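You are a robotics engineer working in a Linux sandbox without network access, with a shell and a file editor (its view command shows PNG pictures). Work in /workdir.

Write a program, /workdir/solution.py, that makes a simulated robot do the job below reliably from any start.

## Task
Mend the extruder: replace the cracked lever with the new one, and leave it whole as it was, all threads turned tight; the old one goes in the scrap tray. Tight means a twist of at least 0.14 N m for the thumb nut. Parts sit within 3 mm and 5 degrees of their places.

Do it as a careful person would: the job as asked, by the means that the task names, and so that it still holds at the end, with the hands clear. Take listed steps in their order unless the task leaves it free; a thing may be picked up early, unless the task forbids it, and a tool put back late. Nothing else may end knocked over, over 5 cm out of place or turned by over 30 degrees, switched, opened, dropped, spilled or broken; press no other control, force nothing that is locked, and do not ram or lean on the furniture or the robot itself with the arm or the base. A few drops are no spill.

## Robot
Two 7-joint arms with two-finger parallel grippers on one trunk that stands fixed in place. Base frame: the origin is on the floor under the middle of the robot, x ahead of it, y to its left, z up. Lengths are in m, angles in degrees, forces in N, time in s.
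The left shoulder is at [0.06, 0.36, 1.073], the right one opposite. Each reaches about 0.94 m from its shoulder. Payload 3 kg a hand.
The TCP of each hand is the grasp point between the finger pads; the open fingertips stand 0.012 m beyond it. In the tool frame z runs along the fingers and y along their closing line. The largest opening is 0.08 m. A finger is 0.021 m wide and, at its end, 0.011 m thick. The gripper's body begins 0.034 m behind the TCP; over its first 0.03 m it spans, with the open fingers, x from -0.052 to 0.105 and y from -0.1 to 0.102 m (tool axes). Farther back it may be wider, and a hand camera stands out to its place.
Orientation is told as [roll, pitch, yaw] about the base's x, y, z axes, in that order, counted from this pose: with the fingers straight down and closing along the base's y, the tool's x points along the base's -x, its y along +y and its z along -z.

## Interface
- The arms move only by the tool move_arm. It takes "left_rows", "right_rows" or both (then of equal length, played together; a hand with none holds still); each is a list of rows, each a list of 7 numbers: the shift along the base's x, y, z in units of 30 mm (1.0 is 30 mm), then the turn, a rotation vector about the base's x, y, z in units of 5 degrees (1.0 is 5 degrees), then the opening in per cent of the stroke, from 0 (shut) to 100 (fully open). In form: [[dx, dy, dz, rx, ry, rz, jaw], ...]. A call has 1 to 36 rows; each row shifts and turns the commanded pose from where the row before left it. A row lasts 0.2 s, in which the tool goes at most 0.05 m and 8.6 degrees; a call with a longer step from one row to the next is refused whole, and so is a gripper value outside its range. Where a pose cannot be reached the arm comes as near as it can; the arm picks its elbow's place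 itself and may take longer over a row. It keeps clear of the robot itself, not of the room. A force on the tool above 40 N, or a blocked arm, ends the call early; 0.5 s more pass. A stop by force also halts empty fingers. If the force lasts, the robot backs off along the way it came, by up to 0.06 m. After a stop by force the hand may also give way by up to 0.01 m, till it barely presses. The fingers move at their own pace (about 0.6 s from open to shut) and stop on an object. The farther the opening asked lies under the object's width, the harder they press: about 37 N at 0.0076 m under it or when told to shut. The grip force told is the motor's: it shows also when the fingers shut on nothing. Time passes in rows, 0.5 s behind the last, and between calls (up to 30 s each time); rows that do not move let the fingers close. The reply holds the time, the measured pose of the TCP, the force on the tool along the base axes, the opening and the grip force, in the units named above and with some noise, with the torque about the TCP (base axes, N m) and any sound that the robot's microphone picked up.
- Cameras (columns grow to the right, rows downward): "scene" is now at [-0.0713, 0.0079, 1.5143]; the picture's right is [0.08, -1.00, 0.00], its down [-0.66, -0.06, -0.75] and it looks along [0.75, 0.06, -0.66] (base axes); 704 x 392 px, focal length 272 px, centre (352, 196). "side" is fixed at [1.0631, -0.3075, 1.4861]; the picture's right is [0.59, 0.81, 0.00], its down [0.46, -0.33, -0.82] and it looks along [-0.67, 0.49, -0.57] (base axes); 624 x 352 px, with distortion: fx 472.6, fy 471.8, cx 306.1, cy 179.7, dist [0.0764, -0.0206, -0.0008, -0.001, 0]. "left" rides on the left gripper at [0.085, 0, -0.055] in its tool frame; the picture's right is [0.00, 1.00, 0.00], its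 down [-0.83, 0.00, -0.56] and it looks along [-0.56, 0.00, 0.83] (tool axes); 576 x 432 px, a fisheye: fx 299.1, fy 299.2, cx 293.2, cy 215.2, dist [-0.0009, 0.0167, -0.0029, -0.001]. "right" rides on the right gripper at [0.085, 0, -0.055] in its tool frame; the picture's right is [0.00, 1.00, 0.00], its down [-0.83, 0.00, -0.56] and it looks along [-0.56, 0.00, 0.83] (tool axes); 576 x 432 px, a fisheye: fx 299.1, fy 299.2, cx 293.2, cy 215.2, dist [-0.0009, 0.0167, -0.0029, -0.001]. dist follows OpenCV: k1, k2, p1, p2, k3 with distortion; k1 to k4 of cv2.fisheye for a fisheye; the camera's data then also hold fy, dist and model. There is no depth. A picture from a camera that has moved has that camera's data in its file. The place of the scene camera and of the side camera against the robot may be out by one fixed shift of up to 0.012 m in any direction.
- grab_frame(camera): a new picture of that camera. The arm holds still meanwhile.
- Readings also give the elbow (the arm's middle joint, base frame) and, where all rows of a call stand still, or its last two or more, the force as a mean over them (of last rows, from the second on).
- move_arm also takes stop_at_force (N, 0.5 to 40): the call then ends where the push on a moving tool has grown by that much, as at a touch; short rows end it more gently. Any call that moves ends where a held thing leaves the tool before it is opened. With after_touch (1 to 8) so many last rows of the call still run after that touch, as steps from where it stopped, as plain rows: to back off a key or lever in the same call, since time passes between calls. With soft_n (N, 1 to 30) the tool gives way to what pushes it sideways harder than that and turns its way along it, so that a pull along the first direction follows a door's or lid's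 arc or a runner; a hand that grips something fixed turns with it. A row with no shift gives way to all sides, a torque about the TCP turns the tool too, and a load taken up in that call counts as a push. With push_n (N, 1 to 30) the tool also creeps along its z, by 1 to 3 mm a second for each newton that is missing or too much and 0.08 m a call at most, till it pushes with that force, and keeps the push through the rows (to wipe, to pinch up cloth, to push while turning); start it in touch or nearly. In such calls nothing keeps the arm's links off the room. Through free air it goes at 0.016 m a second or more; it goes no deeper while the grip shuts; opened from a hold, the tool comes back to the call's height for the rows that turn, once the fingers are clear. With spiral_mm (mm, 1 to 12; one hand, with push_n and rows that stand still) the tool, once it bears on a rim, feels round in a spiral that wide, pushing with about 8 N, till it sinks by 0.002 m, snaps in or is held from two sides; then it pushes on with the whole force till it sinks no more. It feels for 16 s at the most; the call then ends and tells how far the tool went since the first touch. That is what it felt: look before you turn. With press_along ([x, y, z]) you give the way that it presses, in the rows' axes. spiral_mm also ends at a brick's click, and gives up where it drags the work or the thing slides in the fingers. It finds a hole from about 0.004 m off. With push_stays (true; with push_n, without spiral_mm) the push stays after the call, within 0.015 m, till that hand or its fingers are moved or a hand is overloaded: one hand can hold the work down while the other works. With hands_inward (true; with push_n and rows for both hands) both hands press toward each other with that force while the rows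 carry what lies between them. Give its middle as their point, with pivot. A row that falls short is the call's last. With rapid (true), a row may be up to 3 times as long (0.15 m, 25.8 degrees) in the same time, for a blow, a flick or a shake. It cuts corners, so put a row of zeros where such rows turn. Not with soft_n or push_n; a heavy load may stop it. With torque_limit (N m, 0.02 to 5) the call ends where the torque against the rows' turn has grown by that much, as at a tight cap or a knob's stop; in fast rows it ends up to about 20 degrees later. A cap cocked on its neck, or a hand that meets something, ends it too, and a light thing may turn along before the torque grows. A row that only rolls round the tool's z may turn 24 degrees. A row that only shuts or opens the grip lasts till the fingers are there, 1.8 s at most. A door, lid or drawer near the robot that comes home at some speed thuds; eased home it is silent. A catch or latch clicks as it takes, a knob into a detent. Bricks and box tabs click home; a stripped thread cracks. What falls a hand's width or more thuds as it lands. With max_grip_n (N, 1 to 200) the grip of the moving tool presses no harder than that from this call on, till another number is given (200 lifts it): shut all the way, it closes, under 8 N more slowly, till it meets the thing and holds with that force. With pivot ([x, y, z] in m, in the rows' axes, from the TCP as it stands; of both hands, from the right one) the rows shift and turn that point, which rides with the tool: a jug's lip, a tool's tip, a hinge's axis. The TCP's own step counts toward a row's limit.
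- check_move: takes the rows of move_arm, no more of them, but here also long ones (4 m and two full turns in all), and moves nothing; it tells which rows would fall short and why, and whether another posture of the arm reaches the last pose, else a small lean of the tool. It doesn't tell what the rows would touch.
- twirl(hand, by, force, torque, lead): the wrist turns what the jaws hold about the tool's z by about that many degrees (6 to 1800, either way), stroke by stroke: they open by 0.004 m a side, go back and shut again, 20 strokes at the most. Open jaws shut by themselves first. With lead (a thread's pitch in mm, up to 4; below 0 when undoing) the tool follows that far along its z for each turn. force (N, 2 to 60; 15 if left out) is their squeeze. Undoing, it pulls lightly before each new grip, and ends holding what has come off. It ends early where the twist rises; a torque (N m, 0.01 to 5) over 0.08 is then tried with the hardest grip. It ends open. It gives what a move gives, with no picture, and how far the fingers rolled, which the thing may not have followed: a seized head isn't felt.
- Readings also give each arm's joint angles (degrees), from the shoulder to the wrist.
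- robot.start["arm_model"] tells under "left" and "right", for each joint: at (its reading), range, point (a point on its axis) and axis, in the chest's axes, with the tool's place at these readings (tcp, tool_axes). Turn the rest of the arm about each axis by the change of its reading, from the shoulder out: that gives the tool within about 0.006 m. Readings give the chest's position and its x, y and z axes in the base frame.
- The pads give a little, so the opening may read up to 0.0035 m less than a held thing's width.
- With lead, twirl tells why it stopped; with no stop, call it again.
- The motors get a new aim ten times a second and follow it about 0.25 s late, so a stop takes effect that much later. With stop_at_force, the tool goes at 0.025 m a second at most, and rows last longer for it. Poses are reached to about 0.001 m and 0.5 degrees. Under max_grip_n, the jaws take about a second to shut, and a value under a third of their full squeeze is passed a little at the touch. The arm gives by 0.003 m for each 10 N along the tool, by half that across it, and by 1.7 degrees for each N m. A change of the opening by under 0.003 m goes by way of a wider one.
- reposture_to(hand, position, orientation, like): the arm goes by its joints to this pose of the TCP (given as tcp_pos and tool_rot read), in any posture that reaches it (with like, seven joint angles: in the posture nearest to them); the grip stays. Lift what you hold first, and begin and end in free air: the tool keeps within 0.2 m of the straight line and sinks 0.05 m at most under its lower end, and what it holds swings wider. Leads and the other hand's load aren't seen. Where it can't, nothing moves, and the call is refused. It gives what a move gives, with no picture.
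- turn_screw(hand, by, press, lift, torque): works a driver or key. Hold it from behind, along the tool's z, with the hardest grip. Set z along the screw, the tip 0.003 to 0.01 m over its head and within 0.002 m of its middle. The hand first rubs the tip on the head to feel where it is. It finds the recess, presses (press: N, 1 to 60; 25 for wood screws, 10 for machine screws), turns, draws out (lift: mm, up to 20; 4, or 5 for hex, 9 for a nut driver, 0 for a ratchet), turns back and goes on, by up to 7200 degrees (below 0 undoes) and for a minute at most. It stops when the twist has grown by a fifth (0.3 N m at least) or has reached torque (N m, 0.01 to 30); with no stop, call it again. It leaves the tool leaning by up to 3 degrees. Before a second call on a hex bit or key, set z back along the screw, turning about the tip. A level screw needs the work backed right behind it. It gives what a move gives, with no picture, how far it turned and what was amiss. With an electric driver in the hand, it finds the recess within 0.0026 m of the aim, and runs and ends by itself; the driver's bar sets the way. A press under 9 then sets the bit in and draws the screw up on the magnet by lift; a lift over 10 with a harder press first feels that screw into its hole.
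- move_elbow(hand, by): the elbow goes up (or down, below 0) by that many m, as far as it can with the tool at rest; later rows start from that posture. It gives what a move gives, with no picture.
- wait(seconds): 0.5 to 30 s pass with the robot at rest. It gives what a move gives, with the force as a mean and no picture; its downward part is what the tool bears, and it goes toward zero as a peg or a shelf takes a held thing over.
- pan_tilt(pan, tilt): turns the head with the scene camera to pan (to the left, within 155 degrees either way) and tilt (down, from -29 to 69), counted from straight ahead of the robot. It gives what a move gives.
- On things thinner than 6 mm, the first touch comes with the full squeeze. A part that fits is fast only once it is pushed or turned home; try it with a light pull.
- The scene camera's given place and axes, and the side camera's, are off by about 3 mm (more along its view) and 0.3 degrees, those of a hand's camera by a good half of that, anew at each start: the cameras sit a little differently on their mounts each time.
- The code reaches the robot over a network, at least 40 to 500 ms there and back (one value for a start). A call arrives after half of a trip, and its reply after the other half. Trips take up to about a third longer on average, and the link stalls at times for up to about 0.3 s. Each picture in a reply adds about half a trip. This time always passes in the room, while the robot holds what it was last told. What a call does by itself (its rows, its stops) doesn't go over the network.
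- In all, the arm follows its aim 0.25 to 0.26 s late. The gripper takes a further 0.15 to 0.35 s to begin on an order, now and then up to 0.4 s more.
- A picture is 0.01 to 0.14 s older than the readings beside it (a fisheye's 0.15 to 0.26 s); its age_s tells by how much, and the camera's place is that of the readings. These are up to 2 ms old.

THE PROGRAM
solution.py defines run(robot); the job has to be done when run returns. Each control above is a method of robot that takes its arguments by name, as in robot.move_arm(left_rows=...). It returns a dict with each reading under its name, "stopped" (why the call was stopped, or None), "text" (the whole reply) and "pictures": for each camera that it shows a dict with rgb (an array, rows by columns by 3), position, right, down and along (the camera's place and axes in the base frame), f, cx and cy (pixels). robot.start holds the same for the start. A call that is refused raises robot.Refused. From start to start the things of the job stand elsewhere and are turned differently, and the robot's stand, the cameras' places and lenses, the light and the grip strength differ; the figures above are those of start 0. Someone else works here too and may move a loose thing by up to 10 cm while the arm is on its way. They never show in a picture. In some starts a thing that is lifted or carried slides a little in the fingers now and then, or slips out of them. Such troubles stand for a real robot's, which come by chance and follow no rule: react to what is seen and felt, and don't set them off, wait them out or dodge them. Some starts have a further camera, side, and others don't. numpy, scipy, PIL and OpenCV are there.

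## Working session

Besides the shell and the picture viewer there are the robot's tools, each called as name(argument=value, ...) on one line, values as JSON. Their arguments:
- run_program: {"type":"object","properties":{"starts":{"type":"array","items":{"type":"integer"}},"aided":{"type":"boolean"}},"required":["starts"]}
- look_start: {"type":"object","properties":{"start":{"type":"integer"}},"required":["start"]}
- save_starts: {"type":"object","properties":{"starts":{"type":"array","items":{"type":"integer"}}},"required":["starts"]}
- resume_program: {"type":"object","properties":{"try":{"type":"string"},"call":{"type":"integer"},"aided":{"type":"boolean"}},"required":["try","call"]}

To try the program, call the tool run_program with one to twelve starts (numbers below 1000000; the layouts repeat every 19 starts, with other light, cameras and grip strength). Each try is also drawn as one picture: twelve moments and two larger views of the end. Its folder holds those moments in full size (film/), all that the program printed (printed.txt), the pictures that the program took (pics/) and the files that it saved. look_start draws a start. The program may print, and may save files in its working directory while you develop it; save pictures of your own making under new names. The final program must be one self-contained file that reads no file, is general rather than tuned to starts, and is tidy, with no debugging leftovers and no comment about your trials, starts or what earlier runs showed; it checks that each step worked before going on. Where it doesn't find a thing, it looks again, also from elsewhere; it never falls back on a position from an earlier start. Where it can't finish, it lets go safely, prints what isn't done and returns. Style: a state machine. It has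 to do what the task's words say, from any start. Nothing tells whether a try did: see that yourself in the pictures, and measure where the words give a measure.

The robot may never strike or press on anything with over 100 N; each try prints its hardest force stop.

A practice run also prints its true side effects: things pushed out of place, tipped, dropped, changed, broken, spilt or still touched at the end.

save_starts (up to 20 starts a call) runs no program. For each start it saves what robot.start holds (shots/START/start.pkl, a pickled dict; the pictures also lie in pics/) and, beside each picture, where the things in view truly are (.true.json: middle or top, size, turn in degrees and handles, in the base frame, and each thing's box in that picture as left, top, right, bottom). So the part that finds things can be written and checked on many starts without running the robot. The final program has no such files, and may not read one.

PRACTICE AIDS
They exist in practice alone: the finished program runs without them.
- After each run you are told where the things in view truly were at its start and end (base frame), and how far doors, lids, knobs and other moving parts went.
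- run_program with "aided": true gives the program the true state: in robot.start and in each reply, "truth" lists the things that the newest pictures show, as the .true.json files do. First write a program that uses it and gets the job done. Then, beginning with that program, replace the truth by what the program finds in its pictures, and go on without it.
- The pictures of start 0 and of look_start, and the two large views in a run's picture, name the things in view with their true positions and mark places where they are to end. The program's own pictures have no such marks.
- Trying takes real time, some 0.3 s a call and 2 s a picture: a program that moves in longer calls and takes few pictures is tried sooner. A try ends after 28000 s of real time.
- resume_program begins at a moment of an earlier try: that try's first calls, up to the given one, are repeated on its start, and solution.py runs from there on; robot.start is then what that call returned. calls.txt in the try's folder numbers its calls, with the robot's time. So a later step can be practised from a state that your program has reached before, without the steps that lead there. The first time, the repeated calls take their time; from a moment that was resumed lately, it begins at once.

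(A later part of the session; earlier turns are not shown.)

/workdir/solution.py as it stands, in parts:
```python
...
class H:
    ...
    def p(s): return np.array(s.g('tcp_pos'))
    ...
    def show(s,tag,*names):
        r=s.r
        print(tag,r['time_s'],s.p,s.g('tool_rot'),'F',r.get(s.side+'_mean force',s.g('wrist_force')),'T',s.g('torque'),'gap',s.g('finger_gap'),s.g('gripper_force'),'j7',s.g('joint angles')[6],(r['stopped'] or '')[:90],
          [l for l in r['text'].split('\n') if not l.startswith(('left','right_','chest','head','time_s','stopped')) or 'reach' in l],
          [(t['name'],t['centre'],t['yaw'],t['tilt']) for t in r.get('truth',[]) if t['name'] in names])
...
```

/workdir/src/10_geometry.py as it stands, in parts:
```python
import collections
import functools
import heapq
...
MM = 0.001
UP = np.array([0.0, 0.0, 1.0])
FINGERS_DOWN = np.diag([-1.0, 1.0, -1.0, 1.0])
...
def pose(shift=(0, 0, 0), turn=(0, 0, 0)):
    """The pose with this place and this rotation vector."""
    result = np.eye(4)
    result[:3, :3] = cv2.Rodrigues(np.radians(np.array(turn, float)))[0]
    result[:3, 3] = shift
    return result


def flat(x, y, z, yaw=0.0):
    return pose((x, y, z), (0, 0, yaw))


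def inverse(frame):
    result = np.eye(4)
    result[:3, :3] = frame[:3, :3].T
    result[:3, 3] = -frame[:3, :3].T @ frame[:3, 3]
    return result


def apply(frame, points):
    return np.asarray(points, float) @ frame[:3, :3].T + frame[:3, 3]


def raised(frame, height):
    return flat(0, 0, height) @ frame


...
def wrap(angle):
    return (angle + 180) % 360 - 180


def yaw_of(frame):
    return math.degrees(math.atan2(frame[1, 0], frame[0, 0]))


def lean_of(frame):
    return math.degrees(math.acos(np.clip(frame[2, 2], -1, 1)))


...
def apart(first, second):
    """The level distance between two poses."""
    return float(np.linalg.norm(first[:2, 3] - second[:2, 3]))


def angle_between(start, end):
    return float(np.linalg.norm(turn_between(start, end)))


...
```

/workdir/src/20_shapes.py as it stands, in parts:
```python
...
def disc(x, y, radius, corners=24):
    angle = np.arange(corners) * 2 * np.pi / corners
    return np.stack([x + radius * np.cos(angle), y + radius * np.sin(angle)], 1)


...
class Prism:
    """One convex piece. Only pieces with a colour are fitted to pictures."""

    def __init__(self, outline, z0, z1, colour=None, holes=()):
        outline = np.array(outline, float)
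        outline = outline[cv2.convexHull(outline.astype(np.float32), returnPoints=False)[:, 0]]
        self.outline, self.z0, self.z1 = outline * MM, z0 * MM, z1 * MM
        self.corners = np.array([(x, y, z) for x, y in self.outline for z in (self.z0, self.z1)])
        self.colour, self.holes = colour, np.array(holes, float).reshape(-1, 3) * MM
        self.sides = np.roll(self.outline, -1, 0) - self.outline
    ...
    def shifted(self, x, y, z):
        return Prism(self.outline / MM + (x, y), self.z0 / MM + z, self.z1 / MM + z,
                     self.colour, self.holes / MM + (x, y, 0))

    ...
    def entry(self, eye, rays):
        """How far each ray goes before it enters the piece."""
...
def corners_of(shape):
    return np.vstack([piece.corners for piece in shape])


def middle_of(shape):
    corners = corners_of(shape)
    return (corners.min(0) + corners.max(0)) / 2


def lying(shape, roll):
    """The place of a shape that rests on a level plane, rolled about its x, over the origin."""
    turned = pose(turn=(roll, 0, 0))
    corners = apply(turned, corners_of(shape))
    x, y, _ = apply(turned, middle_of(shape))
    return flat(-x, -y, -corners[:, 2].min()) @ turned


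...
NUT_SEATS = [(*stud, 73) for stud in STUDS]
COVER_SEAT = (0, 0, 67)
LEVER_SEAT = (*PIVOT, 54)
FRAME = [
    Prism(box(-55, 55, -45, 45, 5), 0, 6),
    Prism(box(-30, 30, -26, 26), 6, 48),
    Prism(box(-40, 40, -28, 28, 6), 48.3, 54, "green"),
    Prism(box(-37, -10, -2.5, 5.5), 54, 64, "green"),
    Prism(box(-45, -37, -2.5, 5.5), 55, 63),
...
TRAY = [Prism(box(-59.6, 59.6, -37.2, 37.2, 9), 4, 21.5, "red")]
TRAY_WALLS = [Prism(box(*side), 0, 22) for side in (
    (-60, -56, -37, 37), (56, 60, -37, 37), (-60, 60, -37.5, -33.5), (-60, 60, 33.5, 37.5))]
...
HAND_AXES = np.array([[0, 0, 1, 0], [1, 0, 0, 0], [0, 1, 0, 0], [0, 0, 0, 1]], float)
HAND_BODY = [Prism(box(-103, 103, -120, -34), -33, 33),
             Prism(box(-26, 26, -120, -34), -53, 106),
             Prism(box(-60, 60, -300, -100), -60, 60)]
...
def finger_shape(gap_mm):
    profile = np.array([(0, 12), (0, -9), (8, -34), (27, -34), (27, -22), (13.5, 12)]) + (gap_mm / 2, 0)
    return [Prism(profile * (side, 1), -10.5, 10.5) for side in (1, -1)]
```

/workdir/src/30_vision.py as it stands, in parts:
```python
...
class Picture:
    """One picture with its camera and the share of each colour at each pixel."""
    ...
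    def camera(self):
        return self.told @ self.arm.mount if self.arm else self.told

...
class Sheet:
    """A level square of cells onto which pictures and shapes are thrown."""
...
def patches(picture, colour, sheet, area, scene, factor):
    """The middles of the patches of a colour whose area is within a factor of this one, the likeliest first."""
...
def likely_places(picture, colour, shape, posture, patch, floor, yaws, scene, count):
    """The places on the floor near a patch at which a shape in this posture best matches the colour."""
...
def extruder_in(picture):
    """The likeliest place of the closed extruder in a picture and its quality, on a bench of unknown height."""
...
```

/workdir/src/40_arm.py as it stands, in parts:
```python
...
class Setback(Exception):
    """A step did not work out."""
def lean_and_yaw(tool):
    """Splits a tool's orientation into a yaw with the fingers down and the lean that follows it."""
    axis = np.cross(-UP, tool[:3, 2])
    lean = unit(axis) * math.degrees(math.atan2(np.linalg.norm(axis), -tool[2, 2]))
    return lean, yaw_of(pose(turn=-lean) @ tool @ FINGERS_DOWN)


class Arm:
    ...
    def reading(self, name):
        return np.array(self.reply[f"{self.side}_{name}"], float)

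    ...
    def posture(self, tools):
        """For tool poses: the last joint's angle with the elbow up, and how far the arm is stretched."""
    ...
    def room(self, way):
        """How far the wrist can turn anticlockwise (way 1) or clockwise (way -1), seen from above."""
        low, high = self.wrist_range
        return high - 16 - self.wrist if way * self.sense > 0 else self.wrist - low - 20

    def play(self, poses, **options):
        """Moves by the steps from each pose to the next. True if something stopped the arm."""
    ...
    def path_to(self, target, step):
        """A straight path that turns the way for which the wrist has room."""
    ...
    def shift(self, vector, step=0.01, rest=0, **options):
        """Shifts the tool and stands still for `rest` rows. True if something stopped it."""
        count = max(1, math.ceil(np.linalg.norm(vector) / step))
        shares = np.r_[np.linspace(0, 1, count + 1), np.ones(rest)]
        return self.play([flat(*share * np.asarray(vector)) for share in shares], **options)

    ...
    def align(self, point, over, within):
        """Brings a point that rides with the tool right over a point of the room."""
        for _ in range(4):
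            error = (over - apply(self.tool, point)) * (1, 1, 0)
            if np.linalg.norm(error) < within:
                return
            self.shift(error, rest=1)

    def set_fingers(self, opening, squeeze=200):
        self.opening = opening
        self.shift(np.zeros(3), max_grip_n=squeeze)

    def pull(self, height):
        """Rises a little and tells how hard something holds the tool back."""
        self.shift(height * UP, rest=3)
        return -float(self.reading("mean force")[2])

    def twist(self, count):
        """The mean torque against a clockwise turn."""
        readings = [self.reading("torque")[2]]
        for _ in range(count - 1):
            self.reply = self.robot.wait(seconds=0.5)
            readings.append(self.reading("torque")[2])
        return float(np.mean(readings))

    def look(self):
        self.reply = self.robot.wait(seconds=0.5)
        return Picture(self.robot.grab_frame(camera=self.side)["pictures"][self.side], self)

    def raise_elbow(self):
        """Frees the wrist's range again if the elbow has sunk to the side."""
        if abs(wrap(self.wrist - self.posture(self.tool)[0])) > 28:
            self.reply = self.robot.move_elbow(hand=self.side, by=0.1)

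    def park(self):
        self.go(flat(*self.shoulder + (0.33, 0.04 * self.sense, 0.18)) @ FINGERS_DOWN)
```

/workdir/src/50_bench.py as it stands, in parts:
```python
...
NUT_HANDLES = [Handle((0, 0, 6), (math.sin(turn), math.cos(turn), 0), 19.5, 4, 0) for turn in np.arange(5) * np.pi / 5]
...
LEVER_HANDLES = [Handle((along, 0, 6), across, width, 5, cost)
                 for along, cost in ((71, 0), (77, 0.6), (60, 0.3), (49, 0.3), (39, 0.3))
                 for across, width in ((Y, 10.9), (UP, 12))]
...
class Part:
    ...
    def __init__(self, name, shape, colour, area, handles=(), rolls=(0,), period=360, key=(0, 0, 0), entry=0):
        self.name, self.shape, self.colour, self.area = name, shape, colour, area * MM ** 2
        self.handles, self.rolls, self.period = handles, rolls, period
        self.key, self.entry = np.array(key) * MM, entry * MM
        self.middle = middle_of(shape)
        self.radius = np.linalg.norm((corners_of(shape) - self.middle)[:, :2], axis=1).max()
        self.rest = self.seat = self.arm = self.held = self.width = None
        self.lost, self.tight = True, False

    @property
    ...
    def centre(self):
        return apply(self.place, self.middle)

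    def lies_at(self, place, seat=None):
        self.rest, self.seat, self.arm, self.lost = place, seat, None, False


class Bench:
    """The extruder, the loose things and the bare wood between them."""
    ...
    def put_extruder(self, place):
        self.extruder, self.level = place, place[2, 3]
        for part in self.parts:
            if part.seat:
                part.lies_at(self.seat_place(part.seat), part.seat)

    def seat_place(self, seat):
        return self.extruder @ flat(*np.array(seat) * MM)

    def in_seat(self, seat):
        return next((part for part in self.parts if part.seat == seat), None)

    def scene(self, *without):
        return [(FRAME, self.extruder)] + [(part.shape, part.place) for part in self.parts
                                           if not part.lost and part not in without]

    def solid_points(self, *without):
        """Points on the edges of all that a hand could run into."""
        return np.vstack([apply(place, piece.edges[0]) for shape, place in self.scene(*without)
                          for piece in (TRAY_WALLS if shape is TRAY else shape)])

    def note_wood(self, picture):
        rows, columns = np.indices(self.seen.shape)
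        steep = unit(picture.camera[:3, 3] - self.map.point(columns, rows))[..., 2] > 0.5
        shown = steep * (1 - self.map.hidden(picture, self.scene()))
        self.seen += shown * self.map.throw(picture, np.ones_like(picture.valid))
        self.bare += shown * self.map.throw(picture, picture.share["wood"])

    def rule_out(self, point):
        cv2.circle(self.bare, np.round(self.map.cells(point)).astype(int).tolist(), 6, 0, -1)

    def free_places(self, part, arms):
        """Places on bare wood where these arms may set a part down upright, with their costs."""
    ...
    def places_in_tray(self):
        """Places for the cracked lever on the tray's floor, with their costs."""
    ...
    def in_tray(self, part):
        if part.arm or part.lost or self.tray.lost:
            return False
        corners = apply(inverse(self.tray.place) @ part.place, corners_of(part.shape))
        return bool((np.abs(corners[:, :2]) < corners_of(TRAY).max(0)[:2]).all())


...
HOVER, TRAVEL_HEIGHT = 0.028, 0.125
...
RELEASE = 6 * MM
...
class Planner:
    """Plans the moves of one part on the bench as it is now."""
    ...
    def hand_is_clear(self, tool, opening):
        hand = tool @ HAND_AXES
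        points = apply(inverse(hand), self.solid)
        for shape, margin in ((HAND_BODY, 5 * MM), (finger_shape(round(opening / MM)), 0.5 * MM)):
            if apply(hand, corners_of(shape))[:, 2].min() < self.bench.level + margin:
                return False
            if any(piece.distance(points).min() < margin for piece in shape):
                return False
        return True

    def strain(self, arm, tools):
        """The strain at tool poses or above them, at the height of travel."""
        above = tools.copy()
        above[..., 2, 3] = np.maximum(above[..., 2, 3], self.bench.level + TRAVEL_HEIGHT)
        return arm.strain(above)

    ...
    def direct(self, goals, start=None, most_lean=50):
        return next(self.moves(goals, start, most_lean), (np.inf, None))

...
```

```bash
cd /workdir; python3 - <<'E'
s=open('src/50_bench.py').read()
s=s.replace("((71, 0), (77, 0.6),","((72.5, 0), (78, 0.6),")
s=s.replace('''        return [(FRAME, self.extruder)] + [(part.shape, part.place) for part in self.parts
                                           if not part.lost and part not in without]
''','''        return [(FRAME, self.extruder)] + [(TRAY_WALLS if part is self.tray else part.shape, part.place)
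                                           for part in self.parts if not part.lost and part not in without]
''')
s=s.replace('''        return np.vstack([apply(place, piece.edges[0]) for shape, place in self.scene(*without)
                          for piece in (TRAY_WALLS if shape is TRAY else shape)])
''','''        return np.vstack([apply(place, piece.edges[0]) for shape, place in self.scene(*without) for piece in shape])

    def floor_at(self, point):
        in_tray = not self.tray.lost and (np.abs(apply(inverse(self.tray.place), point)[:2]) < TRAY_HALF).all()
        return self.level + TRAY[0].z0 * in_tray

    def candidates(self, part, picture):
        """The places at which a picture may show a part, with their qualities."""
        scene, found = self.scene(part), []
        sheet = Sheet((*picture.camera[:2, 3], self.level + 1.5 * part.middle[2]), 0.4, 0.002)
        yaws = np.linspace(0, part.period, max(4, part.period // 10), endpoint=False)
        for patch, roll in itertools.product(patches(picture, part.colour, sheet, part.area, scene, 3)[:5], part.rolls):
            floor = self.level if part is self.tray else self.floor_at(patch)
            for guess in likely_places(picture, part.colour, part.shape, lying(part.shape, roll), patch, floor, yaws, scene, 2):
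                found.append(fit([picture], part.shape, guess, scene, (5, 5, 0.3, 0, 0, 8), reaches=(5, 3, 2)))
        return sorted(found, key=lambda entry: -entry[1])
''')
s=s.replace("return bool((np.abs(corners[:, :2]) < corners_of(TRAY).max(0)[:2]).all())","return bool((np.abs(corners[:, :2]) < TRAY_HALF).all())")
s=s.replace('''        for shape, margin in ((HAND_BODY, 5 * MM), (finger_shape(round(opening / MM)), 0.5 * MM)):
            if apply(hand, corners_of(shape))[:, 2].min() < self.bench.level + margin:
''','''        for shape, margin, lowest in ((HAND_BODY, 5 * MM, 8 * MM), (finger_shape(round(opening / MM)), 0.5 * MM, -3 * MM)):
            if apply(hand, corners_of(shape))[:, 2].min() < self.bench.level + lowest:
''')
s=s.replace('''        self.lost, self.tight = True, False
''','''        self.lost, self.turned, self.tight = True, 0.0, False
''')
open('src/50_bench.py','w').write(s)
s=open('src/20_shapes.py').read()
s=s.replace('''TRAY_WALLS = [''','''TRAY_HALF = np.array([60, 37.5]) * MM
TRAY_WALLS = [''')
open('src/20_shapes.py','w').write(s)
E
cat > src/60_worker.py <<'E'


# ---------------------------------------------------------------------------
# Looking, taking, putting and turning
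# ---------------------------------------------------------------------------

SURE = 0.58
GUARD, TOUCH = 6.0, 2.0
FEELING = [(0, 0), (0, 0)] + [(radius * math.cos(turn), radius * math.sin(turn))
                              for radius, turns in ((1.0 * MM, (0, 2, 4, 1, 3, 5)),) for turn in np.array(turns) * np.pi / 3]

# The views for calibrating: the wrist's angle, the tool's lean and the cover's distance beyond the TCP.
CLOSE_VIEWS = ((-160, (0, 0, 0), 0.058), (-105, (20, 0, 0), 0.08), (-50, (0, 20, 0), 0.07),
               (5, (-20, 0, 0), 0.08), (55, (0, 0, 0), 0.058))

NUT_GRIP, NUT_OPENING, LEAD, THREAD_LENGTH = 14 * MM, 25.5 * MM, 0.8 * MM, 3.3 * MM
LONGEST_STROKE, RUNNING_SQUEEZE = 290, 18
SEATING_TWIST, WANTED_TWIST = 0.1, 0.2


class Worker:
    """The two arms at the bench. One works at a time while the other stands aside."""

    def __init__(self, robot):
        self.arms = [Arm(robot, side) for side in ("left", "right")]
        self.arm = self.bench = None
        self.failures = collections.Counter()

    @property
    def load(self):
        return next((part for part in self.bench.parts if part.arm), None) if self.bench else None

    # -- Getting about --------------------------------------------------------

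    def use(self, arm):
        if arm is not self.arm:
            self.rise()
            for other in self.arms:
                if other is not arm:
                    other.park()
            self.arm = arm
        if self.bench and not arm.calibrated:
            self.calibrate()

    def arm_costs(self, part):
        if self.load:
            return {self.arm: 0}
        return {arm: 0.7 * (arm is not self.arm) + 0.7 * (not arm.calibrated) + self.failures[arm, part]
                for arm in self.arms}

    def clear_height(self, tool):
        """The TCP's height at which a hand so turned passes over the extruder with its load."""
        hanging = apply(tool @ HAND_AXES, corners_of(HAND_BODY + finger_shape(round(self.arm.opening / MM))))
        if self.load:
            hanging = np.vstack([hanging, apply(tool @ self.load.held, corners_of(self.load.shape))])
        return self.bench.level + TRAVEL_HEIGHT + max(0, tool[2, 3] - hanging[:, 2].min() - 0.02)

    def rise(self, height=0):
        if self.arm and self.bench:
            here = self.arm.tool
            missing = max(height, self.clear_height(here)) - here[2, 3]
            if missing > 4 * MM:
                self.arm.go(raised(here, missing))

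    def travel(self, target):
        """Goes up, across and down to a pose."""
        arm, height = self.arm, self.clear_height(target)
        if apart(arm.tool, target) > 0.012 or angle_between(arm.tool, target) > 12:
            self.rise(height)
            arm.raise_elbow()
            arm.go(raised(target, max(0, height - target[2, 3])))
            if target[2, 3] >= height:
                return
        arm.go(target, step=0.015)

    # -- Looking --------------------------------------------------------------

    def viewpoint(self, arm, point, offset, lean=(0, 0, 0), wrist=None):
        """The easiest tool pose that has a point at about this offset from the TCP, and its cost."""
        offsets = np.array(offset) - [(0, 0, 0), (0.06, 0, 0), (0.12, 0, 0)]
        tools = np.array([[flat(*point, yaw) @ FINGERS_DOWN @ pose(turn=lean) @ flat(*-offset)
                           for yaw in range(0, 360, 10)] for offset in offsets])
        costs = arm.strain(tools) + np.abs(arm.posture(tools)[0] - (arm.wrist if wrist is None else wrist)) / 90
        costs += [[0], [3], [6]]
        return costs.min(), tools.reshape(-1, 4, 4)[costs.argmin()]

    def view(self, point, offset, lean=(0, 0, 0), wrist=None):
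        """A picture of a point by the working arm, or None if it can't get there."""
        cost, tool = self.viewpoint(self.arm, point, offset, lean, wrist)
        if cost == np.inf:
            return None
        if not self.load:
            self.arm.opening = STROKE
        self.travel(tool)
        return self.arm.look()

    def view_by_any_arm(self, point, offset, wrist=None):
        costs = self.arm_costs(None)
        self.use(min(costs, key=lambda arm: 3 * costs[arm] + self.viewpoint(arm, point, offset)[0]))
        return self.view(point, offset, wrist=wrist)

    def calibrate(self):
        """Finds the working arm's camera mount, and the extruder's exact place, from views all round it."""
        arm, bench = self.arm, self.bench
        top = apply(bench.extruder, (0, 0, 0.07))
        views = CLOSE_VIEWS if arm.wrist < WRIST_MIDDLE else CLOSE_VIEWS[::-1]
        pictures = [self.view(top, (0.02, 0, distance), lean, wrist) for wrist, lean, distance in views]
        pictures = [picture for picture in pictures if picture]
        shape = FRAME + [piece.shifted(*part.seat) for part in bench.parts if part.seat for piece in part.shape]
        known = any(other.calibrated for other in self.arms)
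        place, quality = calibrate(arm, pictures, shape, bench.extruder, 0.3 if known else 6) if pictures else (None, 0)
        if len(pictures) < 3 or quality < SURE:
            raise Setback(f"the {arm.side} camera does not show the extruder clearly")
        arm.calibrated = True
        bench.put_extruder(place)

    def survey(self):
        """Looks at the bench from three sides for the loose things and for bare wood."""
        bench = self.bench
        wrists = (-170, -57, 55) if self.arm.wrist < WRIST_MIDDLE else (55, -57, -170)
        pictures = [self.view(bench.extruder[:3, 3], (-0.02, 0, 0.23), wrist=wrist) for wrist in wrists]
        pictures = [picture for picture in pictures if picture]
        for part in bench.parts:
            if part.lost:
                guesses = [place for picture in pictures for place, _ in bench.candidates(part, picture)[:2]]
                self.recognise(part, pictures, guesses)
        for picture in pictures:
            bench.note_wood(picture)

    def recognise(self, part, pictures, guesses, spread=(4, 4, 0.3, 0.3, 0.3, 5)):
        """Takes the best of the guesses as the part's place if the pictures bear it out."""
        fits = [fit(pictures, part.shape, guess, self.bench.scene(part), spread) for guess in guesses]
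        place, quality = max(fits, key=lambda entry: entry[1], default=(None, 0))
        if quality > SURE:
            part.lies_at(place, part.seat)
        return quality > SURE

    def sight(self, part, picture):
        """Looks for a part where it was, then in all of a close picture. It is lost if it isn't there."""
        if not self.recognise(part, [picture], [part.place]):
            part.seat = None
            near = [place for place, _ in self.bench.candidates(part, picture) if apart(place, picture.camera) < 0.17]
            part.lost = not self.recognise(part, [picture], near[:2])
        return not part.lost

    def hunt(self, part):
        """Looks for a lost part from place to place and checks each likely one from close by."""
        bench, refuted = self.bench, []
        last = bench.extruder[:3, 3] if part.rest is None else np.r_[part.centre[:2], bench.level]
        around = [apply(bench.extruder, (*spot, 0)) for spot in disc(0, 0, 0.17, 6)]
        for index, point in enumerate([last, last] + sorted(around, key=lambda spot: np.linalg.norm(spot - last))):
            wrist = WRIST_MIDDLE + math.copysign(100, WRIST_MIDDLE - self.arm.wrist) if index == 1 else None
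            picture = self.view_by_any_arm(point, (0, 0, 0.2), wrist)
            for place, quality in bench.candidates(part, picture)[:3] if picture else ():
                if quality > 0.4 and all(apart(place, other) > 0.02 for other in refuted):
                    refuted.append(place)
                    part.rest = place
                    close = self.view_by_any_arm(part.centre, (0.04, 0, 0.125))
                    if close and self.sight(part, close):
                        return
        raise Setback(f"the {part.name} is nowhere to be seen")

    def check_hold(self, part):
        """Feels and looks how a part sits in the fingers. Gives the picture."""
        arm = self.arm
        picture = arm.look()
        if not self.holds(part.width):
            raise Setback(f"the {part.name} has slipped out")

        def fitted(slide, spread):
            return fit([picture], part.shape, arm.tool @ slide @ part.held, self.bench.scene(part), spread,
                       arm.tool, (10, 6, 3, 2, 2))

        place, quality = fitted(np.eye(4), (3, 0.3, 0.5, 0.3, 0.5, 0.5))
        for pitch in (0, 10, -10, 25, -25, 45, -45):
            slid, better = fitted(pose(turn=(0, pitch, 0)), (4, 0.3, 4, 0.5, 6, 0.7))
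            if better > quality + 0.08:
                place, quality = slid, better
            if quality > SURE:
                break
        if quality > 0.4:
            part.held = inverse(arm.tool) @ place
        return picture

    # -- Taking and putting ---------------------------------------------------

    def holds(self, width):
        return -2.8 * MM < self.arm.gap - width < 1.8 * MM

    def take(self, part, move):
        """Looks at a part from just above and lifts it, unless it no longer lies as planned."""
        self.use(move.arm)
        arm, grip, planned = self.arm, move.grip, part.place
        arm.opening = grip.opening
        self.travel(raised(planned @ grip.tool, HOVER))
        if not self.sight(part, arm.look()):
            return
        target = part.place @ grip.tool
        if apart(target, planned @ grip.tool) > 6 * MM or angle_between(planned, part.place) > 10:
            return
        if apart(target, arm.tool) > 1.5 * MM or angle_between(target, arm.tool) > 2:
            arm.go(raised(target, HOVER))
        arm.go(target, step=0.005, stop_at_force=GUARD)
        arm.align((0, 0, 0), target[:3, 3], 0.6 * MM)
        ahead, _, below = apply(inverse(arm.tool), target[:3, 3])
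        arm.set_fingers(0)
        if not self.holds(grip.width):
            arm.set_fingers(grip.opening)
            raise Setback(f"the fingers missed the {part.name}")
        seat, part.seat = part.seat, None
        part.arm, part.held, part.width = arm, flat(ahead, 0, below) @ grip.held, grip.width
        if arm.shift(0.02 * UP, step=0.003 if seat else 0.005, stop_at_force=2 * GUARD):
            if self.holds(part.width):
                arm.shift((target[2, 3] - arm.tool[2, 3]) * UP, step=0.002, stop_at_force=GUARD)
                self.let_go(part, part.place, seat)
            raise Setback(f"the {part.name} did not come up")

    def let_go(self, part, place, seat=None):
        """Opens the fingers and rises to where the camera shows the part well."""
        self.arm.set_fingers(part.width + RELEASE)
        part.lies_at(place, seat)
        self.arm.shift(HOVER * UP, step=0.008)

    def hover(self, part, place, height):
        """Carries a part to above a place and looks at it there. Gives no picture if it has slid by much."""
        planned = part.held
        self.travel(raised(place, height) @ inverse(planned))
        picture = self.check_hold(part)
        slid = np.linalg.norm((inverse(planned) - inverse(part.held))[:3, 3])
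        return picture if slid < 2.5 * MM and angle_between(planned, part.held) < 4 else None

    def put(self, part, place):
        """Sets a hovering part down and sees that it lies there."""
        arm = self.arm
        touched = arm.play(arm.path_to(raised(place, 5 * MM) @ inverse(part.held), 0.004), stop_at_force=TOUCH)
        touched = touched or arm.shift(-0.01 * UP, step=1.2 * MM, stop_at_force=TOUCH)
        if not self.holds(part.width):
            raise Setback(f"the {part.name} has slipped out")
        if not touched or part.place[2, 3] - place[2, 3] > 5 * MM:
            self.bench.rule_out(part.centre)
            raise Setback(f"the {part.name} does not come to rest there")
        self.let_go(part, flat(*(part.place - place)[:2, 3], 0) @ place)
        self.sight(part, arm.look())

    def height_over(self, part, place):
        return (apply(part.place, part.key) - apply(place, part.key))[2]

    def lower_onto(self, part, place, depth):
        """Centres a part just over its pins and lowers it till it is that near its place or gets no further."""
        arm, height = self.arm, np.inf
        arm.go(raised(place, part.entry + 3 * MM) @ inverse(part.held), step=0.004, stop_at_force=GUARD)
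        arm.align(apply(part.held, part.key), apply(place, part.key), 0.3 * MM)
        while True:
            before, height = height, self.height_over(part, place)
            if height < depth or before - height < 0.7 * MM:
                return
            if not arm.shift(-(height + 1.5 * MM) * UP, step=1.2 * MM, stop_at_force=TOUCH):
                return

    def insert(self, part, seat):
        """Feels a hovering part onto its pins, lets go and sees that it sits."""
        place = self.bench.seat_place(seat)
        for x, y in FEELING:
            self.lower_onto(part, flat(x, y, 0) @ place, 1.2 * MM)
            self.check_hold(part)
            if self.height_over(part, place) < 3.5 * MM:
                self.let_go(part, place, seat)
                return self.confirm_seated(part, [self.arm.look()])
            self.arm.shift((part.entry + 4 * MM - self.height_over(part, place)) * UP, step=0.004)
        raise Setback(f"the {part.name} does not go onto its pins")

    def confirm_seated(self, part, pictures):
        place = self.bench.seat_place(part.seat) @ flat(0, 0, 0, yaw_of(part.place) - yaw_of(self.bench.extruder))
        found, quality = fit(pictures, part.shape, place, self.bench.scene(part), (2, 2, 2, 2, 2, 3))
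        off = np.linalg.norm(apply(found, part.middle) - apply(place, part.middle))
        if quality < SURE - 0.1 or off > 2.5 * MM or lean_of(found) > 4:
            part.lies_at(found)
            raise Setback(f"the {part.name} is not in its seat")

    # -- Turning nuts ---------------------------------------------------------

    def reach_for_nut(self, nut, way):
        """Brings the open fingers round a nut on its stud, square to its flats and wound up for a stroke."""
        seat = self.bench.seat_place(nut.seat)
        tools = nut.place @ np.array([flat(0, 0, NUT_GRIP, yaw) for yaw in range(0, 360, 36)]) @ FINGERS_DOWN
        costs = self.arm_costs(nut)
        self.use(min(costs, key=lambda arm: costs[arm] + np.sort(arm.strain(raised(tools, 0.04)))[3]))
        arm = self.arm
        tool = tools[np.argmin(arm.strain(tools) + way * arm.sense * arm.posture(tools)[0] / 50)]
        tool[:2, 3] = seat[:2, 3]
        arm.opening = NUT_OPENING + 2 * MM
        self.travel(raised(tool, 0.018))
        arm.align((0, 0, 0), seat[:3, 3], 1 * MM)
        arm.go(tool, step=0.005, stop_at_force=GUARD)

    def regrip(self, nut, way, squeeze=200, stroke=LONGEST_STROKE):
        """Opens, winds back by whole flats till there is room for a stroke, and grips the nut again."""
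        arm = self.arm
        if arm.opening < NUT_OPENING:
            arm.set_fingers(NUT_OPENING)
        flats = min(arm.room(-way) // 36, math.ceil((stroke - arm.room(way)) / 36))
        if flats > 0 and arm.roll(-way * 36 * flats):
            raise Setback(arm.reply["stopped"])
        risen = np.clip(nut.turned / 360 * LEAD, 0, THREAD_LENGTH)
        error = self.bench.seat_place(nut.seat)[:3, 3] + (NUT_GRIP + risen) * UP - arm.tool[:3, 3]
        if np.linalg.norm(error) > 0.8 * MM:
            arm.shift(error)
        arm.set_fingers(0, squeeze)
        if not self.holds(NUT_HANDLES[0].width * MM):
            arm.set_fingers(NUT_OPENING)
            raise Setback("the fingers missed the thumb nut")

    def stroke(self, nut, way, **options):
        """Turns a nut as far as the wrist goes. True if something stopped it."""
        before = self.arm.wrist
        stopped = self.arm.roll(way * min(self.arm.room(way), LONGEST_STROKE), **options)
        nut.turned += way * abs(self.arm.wrist - before)
        return stopped

    def unscrew(self, nut):
        """Turns a nut under a light pull till it comes off its stud."""
        self.reach_for_nut(nut, 1)
        arm, seat = self.arm, self.bench.seat_place(nut.seat)
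        for _ in range(10):
            self.regrip(nut, 1)
            grip_height = arm.tool[2, 3] - seat[2, 3] - min(nut.turned / 360 * LEAD, THREAD_LENGTH)
            arm.shift(1.5 * MM * UP)
            self.stroke(nut, 1, rest=3)
            pulled = 1.5 * MM
            if arm.reply["stopped"] or arm.reading("mean force")[2] > -2:
                pulled += 3 * MM
                if arm.pull(3 * MM) < 2.5:
                    break
            arm.shift((0.6 * MM - pulled) * UP)
        else:
            arm.set_fingers(NUT_OPENING)
            raise Setback("the thumb nut does not come off")
        nut.seat, nut.tight, nut.arm, nut.width = None, False, arm, NUT_HANDLES[0].width * MM
        nut.held = inverse(flat(0, 0, grip_height) @ FINGERS_DOWN)
        arm.shift(0.012 * UP, step=0.004)

    def start_thread(self, nut, seat):
        """Turns a hovering nut onto a stud till the thread holds against a pull."""
        arm, axis = self.arm, self.bench.seat_place(seat)[:3, 3]
        for x, y in FEELING:
            arm.roll(arm.room(1), STEEPEST_TURN, nut.place[:3, 3])
            self.lower_onto(nut, flat(*axis + (x, y, 0), yaw_of(nut.place)), THREAD_LENGTH + 1 * MM)
            arm.shift(-0.8 * MM * UP)
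            nut.turned = THREAD_LENGTH / LEAD * 360
            self.stroke(nut, -1, step=STEEPEST_TURN, axis=nut.place[:3, 3], torque_limit=2 * SEATING_TWIST)
            if arm.pull(2.5 * MM) > 2.5:
                arm.shift(-2 * MM * UP)
                arm.set_fingers(NUT_OPENING)
                nut.lies_at(flat(*axis, yaw_of(nut.place)), seat)
                return
            arm.shift(0.008 * UP)
            self.check_hold(nut)
        raise Setback("the thumb nut does not take its thread")

    def tighten(self, nut):
        """Runs a nut down to its seat, then turns it on in small steps till the twist is enough."""
        arm = self.arm
        if apart(arm.tool, nut.place) > 2 * MM or arm.tool[2, 3] - nut.place[2, 3] > 0.02 or arm.tool[2, 2] > -0.9997:
            self.reach_for_nut(nut, -1)
            arm = self.arm
        for _ in range(10):
            self.regrip(nut, -1, RUNNING_SQUEEZE)
            if self.stroke(nut, -1, torque_limit=SEATING_TWIST) and arm.twist(2) > SEATING_TWIST / 2:
                break
        nut.turned = 0
        self.regrip(nut, -1, stroke=90)
        for _ in range(11):
            arm.roll(-7)
            nut.tight = arm.twist(2) > WANTED_TWIST - 0.04 and arm.twist(5) > WANTED_TWIST
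            if nut.tight:
                break
        nut.rest = flat(*nut.rest[:3, 3], lean_and_yaw(arm.tool)[1])
        arm.set_fingers(NUT_OPENING)
        arm.shift(HOVER * UP, step=0.008)
        if not nut.tight:
            raise Setback("the thumb nut does not get tight")
E
cat > src/70_job.py <<'E'


# ---------------------------------------------------------------------------
# The job, as a state machine
# ---------------------------------------------------------------------------

class State(enum.Enum):
    FIND_EXTRUDER = "find the extruder"
    SURVEY = "look over the bench"
    UNDO_NUTS = "undo the thumb nuts"
    LIFT_COVER = "lift off the cover"
    SCRAP_OLD_LEVER = "put the cracked lever in the scrap tray"
    FIT_NEW_LEVER = "fit the new lever"
    FIT_COVER = "refit the cover"
    FIT_NUTS = "tighten the thumb nuts"
    INSPECT = "inspect the work"
    RECOVER = "recover"
    WITHDRAW = "withdraw"
    DONE = "done"


MOST_SETBACKS, MOST_STEPS = 12, 60
NUT_LEAN, DIRECT_ENOUGH = 10, 4.5


class Job:
    """Each state does one checked step and names the next state, which may be itself."""

    def __init__(self, robot):
        self.robot, self.worker = robot, Worker(robot)
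        self.bench = self.resumed = self.part = None
        self.setbacks, self.steps = collections.Counter(), collections.Counter()
        self.inspected = False

    def run(self):
        state = State.FIND_EXTRUDER
        while state is not State.DONE:
            self.steps[state] += 1
            try:
                following = getattr(self, state.name.lower())()
            except (Setback, self.robot.Refused) as setback:
                print(f"Setback ({state.value}): {setback}")
                self.setbacks[state] += 1
                self.worker.failures[self.worker.arm, self.part] += 0.5
                following = State.WITHDRAW if state is State.WITHDRAW else State.RECOVER
                if state is not State.RECOVER:
                    self.resumed = state
            if self.setbacks[following] >= MOST_SETBACKS or self.steps[following] >= MOST_STEPS:
                following = State.DONE if following is State.WITHDRAW else State.WITHDRAW
            if following is not state:
                print(following.value.capitalize())
            state = following
        self.report()

    # -- States ---------------------------------------------------------------

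    def find_extruder(self):
        worker = self.worker
        for picture in self.first_pictures():
            place, quality = extruder_in(picture)
            if quality > 0.7:
                self.bench = worker.bench = Bench(place)
                top = raised(place, TRAVEL_HEIGHT) @ FINGERS_DOWN
                worker.use(min(worker.arms, key=lambda arm: arm.posture(top)[1] + worker.failures[arm, None] / 5))
                return State.SURVEY
        raise Setback("the extruder is nowhere to be seen")

    def survey(self):
        self.worker.survey()
        return State.UNDO_NUTS

    def undo_nuts(self):
        nuts = [nut for nut in self.bench.nuts if nut.arm] + [nut for nut in self.bench.nuts if nut.seat]
        if not nuts:
            return State.LIFT_COVER
        self.part = nut = nuts[0]
        if nut.seat:
            self.worker.unscrew(nut)
        else:
            self.set_aside(nut, self.over_studs(NUT_SEATS[:1]), NUT_LEAN)
        return State.UNDO_NUTS

    def lift_cover(self):
        self.part = cover = self.bench.cover
        if not (cover.arm or cover.seat or cover.lost):
            return State.SCRAP_OLD_LEVER
        self.set_aside(cover, [(0, self.bench.seat_place(COVER_SEAT))])
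        return State.LIFT_COVER

    def scrap_old_lever(self):
        bench, worker = self.bench, self.worker
        self.part = lever = bench.old_lever
        if bench.in_tray(lever):
            return State.INSPECT if bench.new_lever.seat else State.FIT_NEW_LEVER
        if self.is_known(bench.tray) and self.is_known(lever):
            place = self.bring_towards(lever, bench.places_in_tray())
            picture = place is not None and worker.hover(lever, place, 0.035)
            planned = bench.tray.place
            if picture and worker.sight(bench.tray, picture) and apart(planned, bench.tray.place) < 4 * MM \
                    and angle_between(planned, bench.tray.place) < 5:
                worker.put(lever, bench.tray.place @ inverse(planned) @ place)
        return State.SCRAP_OLD_LEVER

    def fit_new_lever(self):
        return State.FIT_COVER if self.fit(self.bench.new_lever, LEVER_SEAT) else State.FIT_NEW_LEVER

    def fit_cover(self):
        return State.FIT_NUTS if self.fit(self.bench.cover, COVER_SEAT) else State.FIT_COVER

    def fit_nuts(self):
        bench, worker = self.bench, self.worker
        nuts = sorted((nut for nut in bench.nuts if not nut.tight), key=lambda nut: (not nut.arm, not nut.seat, nut.lost))
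        if not nuts:
            return State.INSPECT
        self.part = nut = nuts[0]
        if nut.seat:
            worker.tighten(nut)
        elif self.is_known(nut):
            seat = next(seat for seat in NUT_SEATS if not bench.in_seat(seat))
            place = self.bring_towards(nut, self.over_studs([seat]), NUT_LEAN)
            if place is not None and worker.hover(nut, place, 0):
                worker.start_thread(nut, seat)
        return State.FIT_NUTS

    def inspect(self):
        bench, worker = self.bench, self.worker
        self.part = None
        for part in (bench.tray, bench.old_lever):
            if not part.lost:
                picture = worker.view_by_any_arm(bench.tray.centre, (0.03, 0, 0.13))
                part.lost = not (picture and worker.sight(part, picture))
        if not bench.in_tray(bench.old_lever):
            return State.SCRAP_OLD_LEVER
        top = apply(bench.extruder, (0, 0, 0.07))
        pictures = [worker.view_by_any_arm(top, (0.02, 0, 0.06), wrist) for wrist in (-120, 10)]
        for part in (bench.cover, *bench.nuts):
            worker.confirm_seated(part, pictures)
        self.inspected = True
        return State.WITHDRAW

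    def recover(self):
        """Notes what has left the fingers and gets the hand into free air."""
        worker = self.worker
        part = worker.load
        if part and not worker.holds(part.width):
            part.lies_at(part.place)
            part.lost = True
        if worker.arm and worker.bench:
            if not worker.load and worker.arm.opening == 0:
                worker.arm.set_fingers(worker.arm.gap + RELEASE)
            worker.rise()
        if part and part.lost:
            worker.hunt(part)
        return self.resumed

    def withdraw(self):
        worker = self.worker
        if worker.load and worker.holds(worker.load.width) and self.steps[State.WITHDRAW] < 6:
            self.set_aside(worker.load, None)
            return State.WITHDRAW
        worker.rise()
        if worker.arm:
            worker.arm.park()
        return State.DONE

    # -- Steps that several states share --------------------------------------

    def first_pictures(self):
        """The pictures that there are at the start, then new ones from places in front of the robot."""
        if not self.setbacks[State.FIND_EXTRUDER]:
            yield from (Picture(self.robot.start["pictures"][arm.side], arm) for arm in self.worker.arms)
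        self.bench = self.worker.bench = None
        for arm in self.worker.arms:
            self.worker.use(arm)
            for x, y, yaw in ((0.42, -0.25, 0), (0.55, -0.3, 0), (0.45, -0.1, 30), (0.45, -0.1, -40)):
                arm.go(flat(*arm.shoulder + (x, y * arm.sense, 0.14), yaw * arm.sense) @ FINGERS_DOWN)
                yield arm.look()

    def is_known(self, part):
        """True if the part's place is known; else it is looked for."""
        if part.lost:
            self.worker.hunt(part)
            return False
        return True

    def over_studs(self, seats):
        return [(0, self.bench.seat_place(seat) @ flat(0, 0, 0.02, yaw)) for seat in seats for yaw in range(0, 360, 36)]

    def planner(self, part):
        return Planner(self.bench, part, self.worker.arm_costs(part))

    def carry_out(self, part, move):
        """Takes the part or, if it is in the hand, sets it down as planned."""
        if move is None:
            raise Setback(f"there is no way to move the {part.name}")
        if not part.arm:
            self.worker.take(part, move)
        elif self.worker.hover(part, move.place, 0.025):
            self.worker.put(part, move.place)

    def set_aside(self, part, goals, most_lean=50):
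        """One step of moving a part to a free place, if possible one from which it can go on to a goal."""
        if self.is_known(part):
            planner = self.planner(part)
            move = planner.stopover(goals, most_lean)[1] if goals else None
            self.carry_out(part, move or planner.direct(self.bench.free_places(part, planner.arms))[1])

    def bring_towards(self, part, goals, most_lean=50):
        """One step towards a goal. Gives the goal once the part is in the hand and can go right there."""
        planner = self.planner(part)
        cost, move = planner.direct(goals, most_lean=most_lean)
        if part.arm and move:
            return move.place
        if cost > DIRECT_ENOUGH:
            detour, stopover = planner.stopover(goals, most_lean)
            move = stopover if detour < cost else move
        if move:
            self.carry_out(part, move)
        else:
            self.set_aside(part, None)
        return None

    def fit(self, part, seat):
        """One step of fitting a part. True once it sits."""
        self.part = part
        if not part.seat and self.is_known(part):
            place = self.bring_towards(part, [(0, self.bench.seat_place(seat))])
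            if place is not None and self.worker.hover(part, place, part.entry + 0.012):
                self.worker.insert(part, seat)
        return bool(part.seat)

    def report(self):
        bench = self.bench
        undone = [state.value for state, done in (
            (State.SCRAP_OLD_LEVER, bench and bench.in_tray(bench.old_lever)),
            (State.FIT_NEW_LEVER, bench and bench.new_lever.seat),
            (State.FIT_COVER, bench and bench.new_lever.seat and bench.cover.seat),
            (State.FIT_NUTS, bench and all(nut.tight for nut in bench.nuts)),
            (State.INSPECT, self.inspected)) if not done]
        print("Not done: " + "; ".join(undone) if undone else "The extruder is mended.")


def run(robot):
    Job(robot).run()
E
sed -i 's/^import functools$/import enum\nimport functools/' src/10_geometry.py
cat > dev/hooks.py <<'E'


# ===== practice-only logging =====
import pickle as _pickle, sys as _sys, time as _time
np.set_printoptions(precision=2, suppress=True, linewidth=200)
_NAMES = ('thumb nut', 'extruder cover', 'new lever', 'cracked lever', 'scrap tray')
def _six(T): return np.r_[T[:3, 3] * 1000, Rotation.from_matrix(T[:3, :3]).as_rotvec(degrees=True)]
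def _stack(skip=2, n=3):
    f, out = _sys._getframe(skip), []
    while f and len(out) < n:
        if f.f_code.co_name not in ('play', '<listcomp>', '<genexpr>', 'call', '<lambda>', 'fitted'): out.append(f.f_code.co_name)
        f = f.f_back
    return '<'.join(out)
class _Proxy:
    def __init__(s, robot, record=True):
        s.robot, s.start, s.Refused, s.n, s.truth = robot, robot.start, robot.Refused, 0, {}
        s.file = open('log.pkl', 'wb') if record else None
        s.save(('start', None, robot.start))
    def save(s, entry):
        if s.file:
            name, k, r = entry
            if isinstance(r, dict) and r.get('pictures'):
                r = dict(r); r['pictures'] = {c: {**p, 'rgb': cv2.imencode('.png', np.ascontiguousarray(p['rgb']))[1]} for c, p in r['pictures'].items()}
            _pickle.dump((name, k, r), s.file); s.file.flush()
    def __getattr__(s, name):
        def call(**k):
            s.n += 1
            try: r = getattr(s.robot, name)(**k)
            except s.Refused as e:
                s.save((name, k, 'REFUSED ' + str(e))); print(f'#{s.n} REFUSED', name, _stack(), e); raise
            s.save((name, k, r))
            side = k.get('hand') or k.get('camera') or ('left' if 'left_rows' in k else 'right' if 'right_rows' in k else getattr(s, 'side', 'left'))
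            s.side = side
            o = f'#{s.n} {r.get("time_s", "")} {side[0].upper()} {_stack()}'
            if name == 'move_arm':
                rows = np.array(k[side + '_rows']); o += f' n{len(rows)} d{rows[:, :3].sum(0) * 30} r{rows[:, 5].sum() * 5:.0f}'
            if side + '_tcp_pos' in r and (name != 'wait' or 'twist' in o):
                g = lambda q: r.get(side + '_' + q)
                o += f' | {np.array(g("tcp_pos")) * 1000} {g("tool_rot")} F{g("mean force") or g("wrist_force")} T{g("torque")[2]} g{g("finger_gap") * 1000:.1f}/{g("gripper_force"):.0f} j3 {g("joint angles")[2]:.0f} j7 {g("joint angles")[6]:.0f}'
            if r.get('stopped'): o += ' STOP ' + r['stopped'][:110]
            o += ''.join(' !' + l[:200] for l in r.get('text', '').split('\n') if 'reach' in l or 'sound' in l or 'heard' in l)
            for t in r.get('truth') or []:
                if t['name'] in _NAMES and 'centre' in t:
                    v = (tuple(t['centre']), t['yaw'], t['tilt']); key = (t['name'], v)
                    if key not in s.truth and (name == 'grab_frame' or r.get('stopped')): o += f'\n      TRUE {t["name"]} {v}'; s.truth[key] = 1
            if name != 'wait' or 'twist' in o: print(o)
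            return r
        return call
_fit, _calibrate, _direct, _stop = fit, calibrate, Planner.direct, Planner.stopover
def fit(pictures, shape, guess, scene, spread, axes=None, reaches=(8, 4, 2, 2)):
    place, q = _fit(pictures, shape, guess, scene, spread, axes, reaches); who = _stack()
    if not who.startswith(('extruder_in', 'candidates')):
        A = flat(*apply(guess, middle_of(shape))) if axes is None else axes
        print(f'   fit {who} {shape[0].colour} q {q:.2f} at {apply(place, middle_of(shape)) * 1000} yaw {yaw_of(place):.1f} lean {lean_of(place):.1f} moved {_six(inverse(A) @ place @ inverse(guess) @ A)}')
    return place, q
def calibrate(arm, pictures, shape, guess, spread):
    place, q = _calibrate(arm, pictures, shape, guess, spread)
    print(f'   calibrated {arm.side} q {q:.2f} mount {_six(arm.mount)} extruder {_six(place)} from {_six(guess)}'); return place, q
def _told(f):
    def g(self, *a, **k):
        t = _time.process_time(); c, m = f(self, *a, **k)
        if _sys._getframe(1).f_code.co_name != 'stopover':
            if m: T = inverse(m.grip.held); l, y = lean_and_yaw(T)
            print(f'   plan {f.__name__} {self.part.name} {_time.process_time() - t:.1f}s cost {c:.1f}', m and f'{m.arm.side} grip {T[:3, 3] * 1000} lean {l} yaw {y:.0f} -> uv {apply(inverse(self.bench.extruder) @ m.place, self.part.middle) * 1000} {wrap(yaw_of(m.place) - yaw_of(self.bench.extruder)):.0f}')
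        return c, m
    return g
Planner.direct, Planner.stopover = _told(_direct), _told(_stop)
_run = run
def run(robot):
    _run(_Proxy(robot))
E
cat > dev/build.sh <<'E'
#!/bin/bash
cd /workdir; cat src/*.py > solution.py
[ "$1" = dev ] && cat dev/hooks.py >> solution.py
[ -n "$2" ] && cat $2 >> solution.py
python3 -c "import ast;ast.parse(open('solution.py').read())" && wc -l solution.py
E
chmod +x dev/build.sh; dev/build.sh dev; python3 -m pyflakes solution.py 2>&1 | head
```

```text
1663 solution.py
python3.13: No module named pyflakes
```

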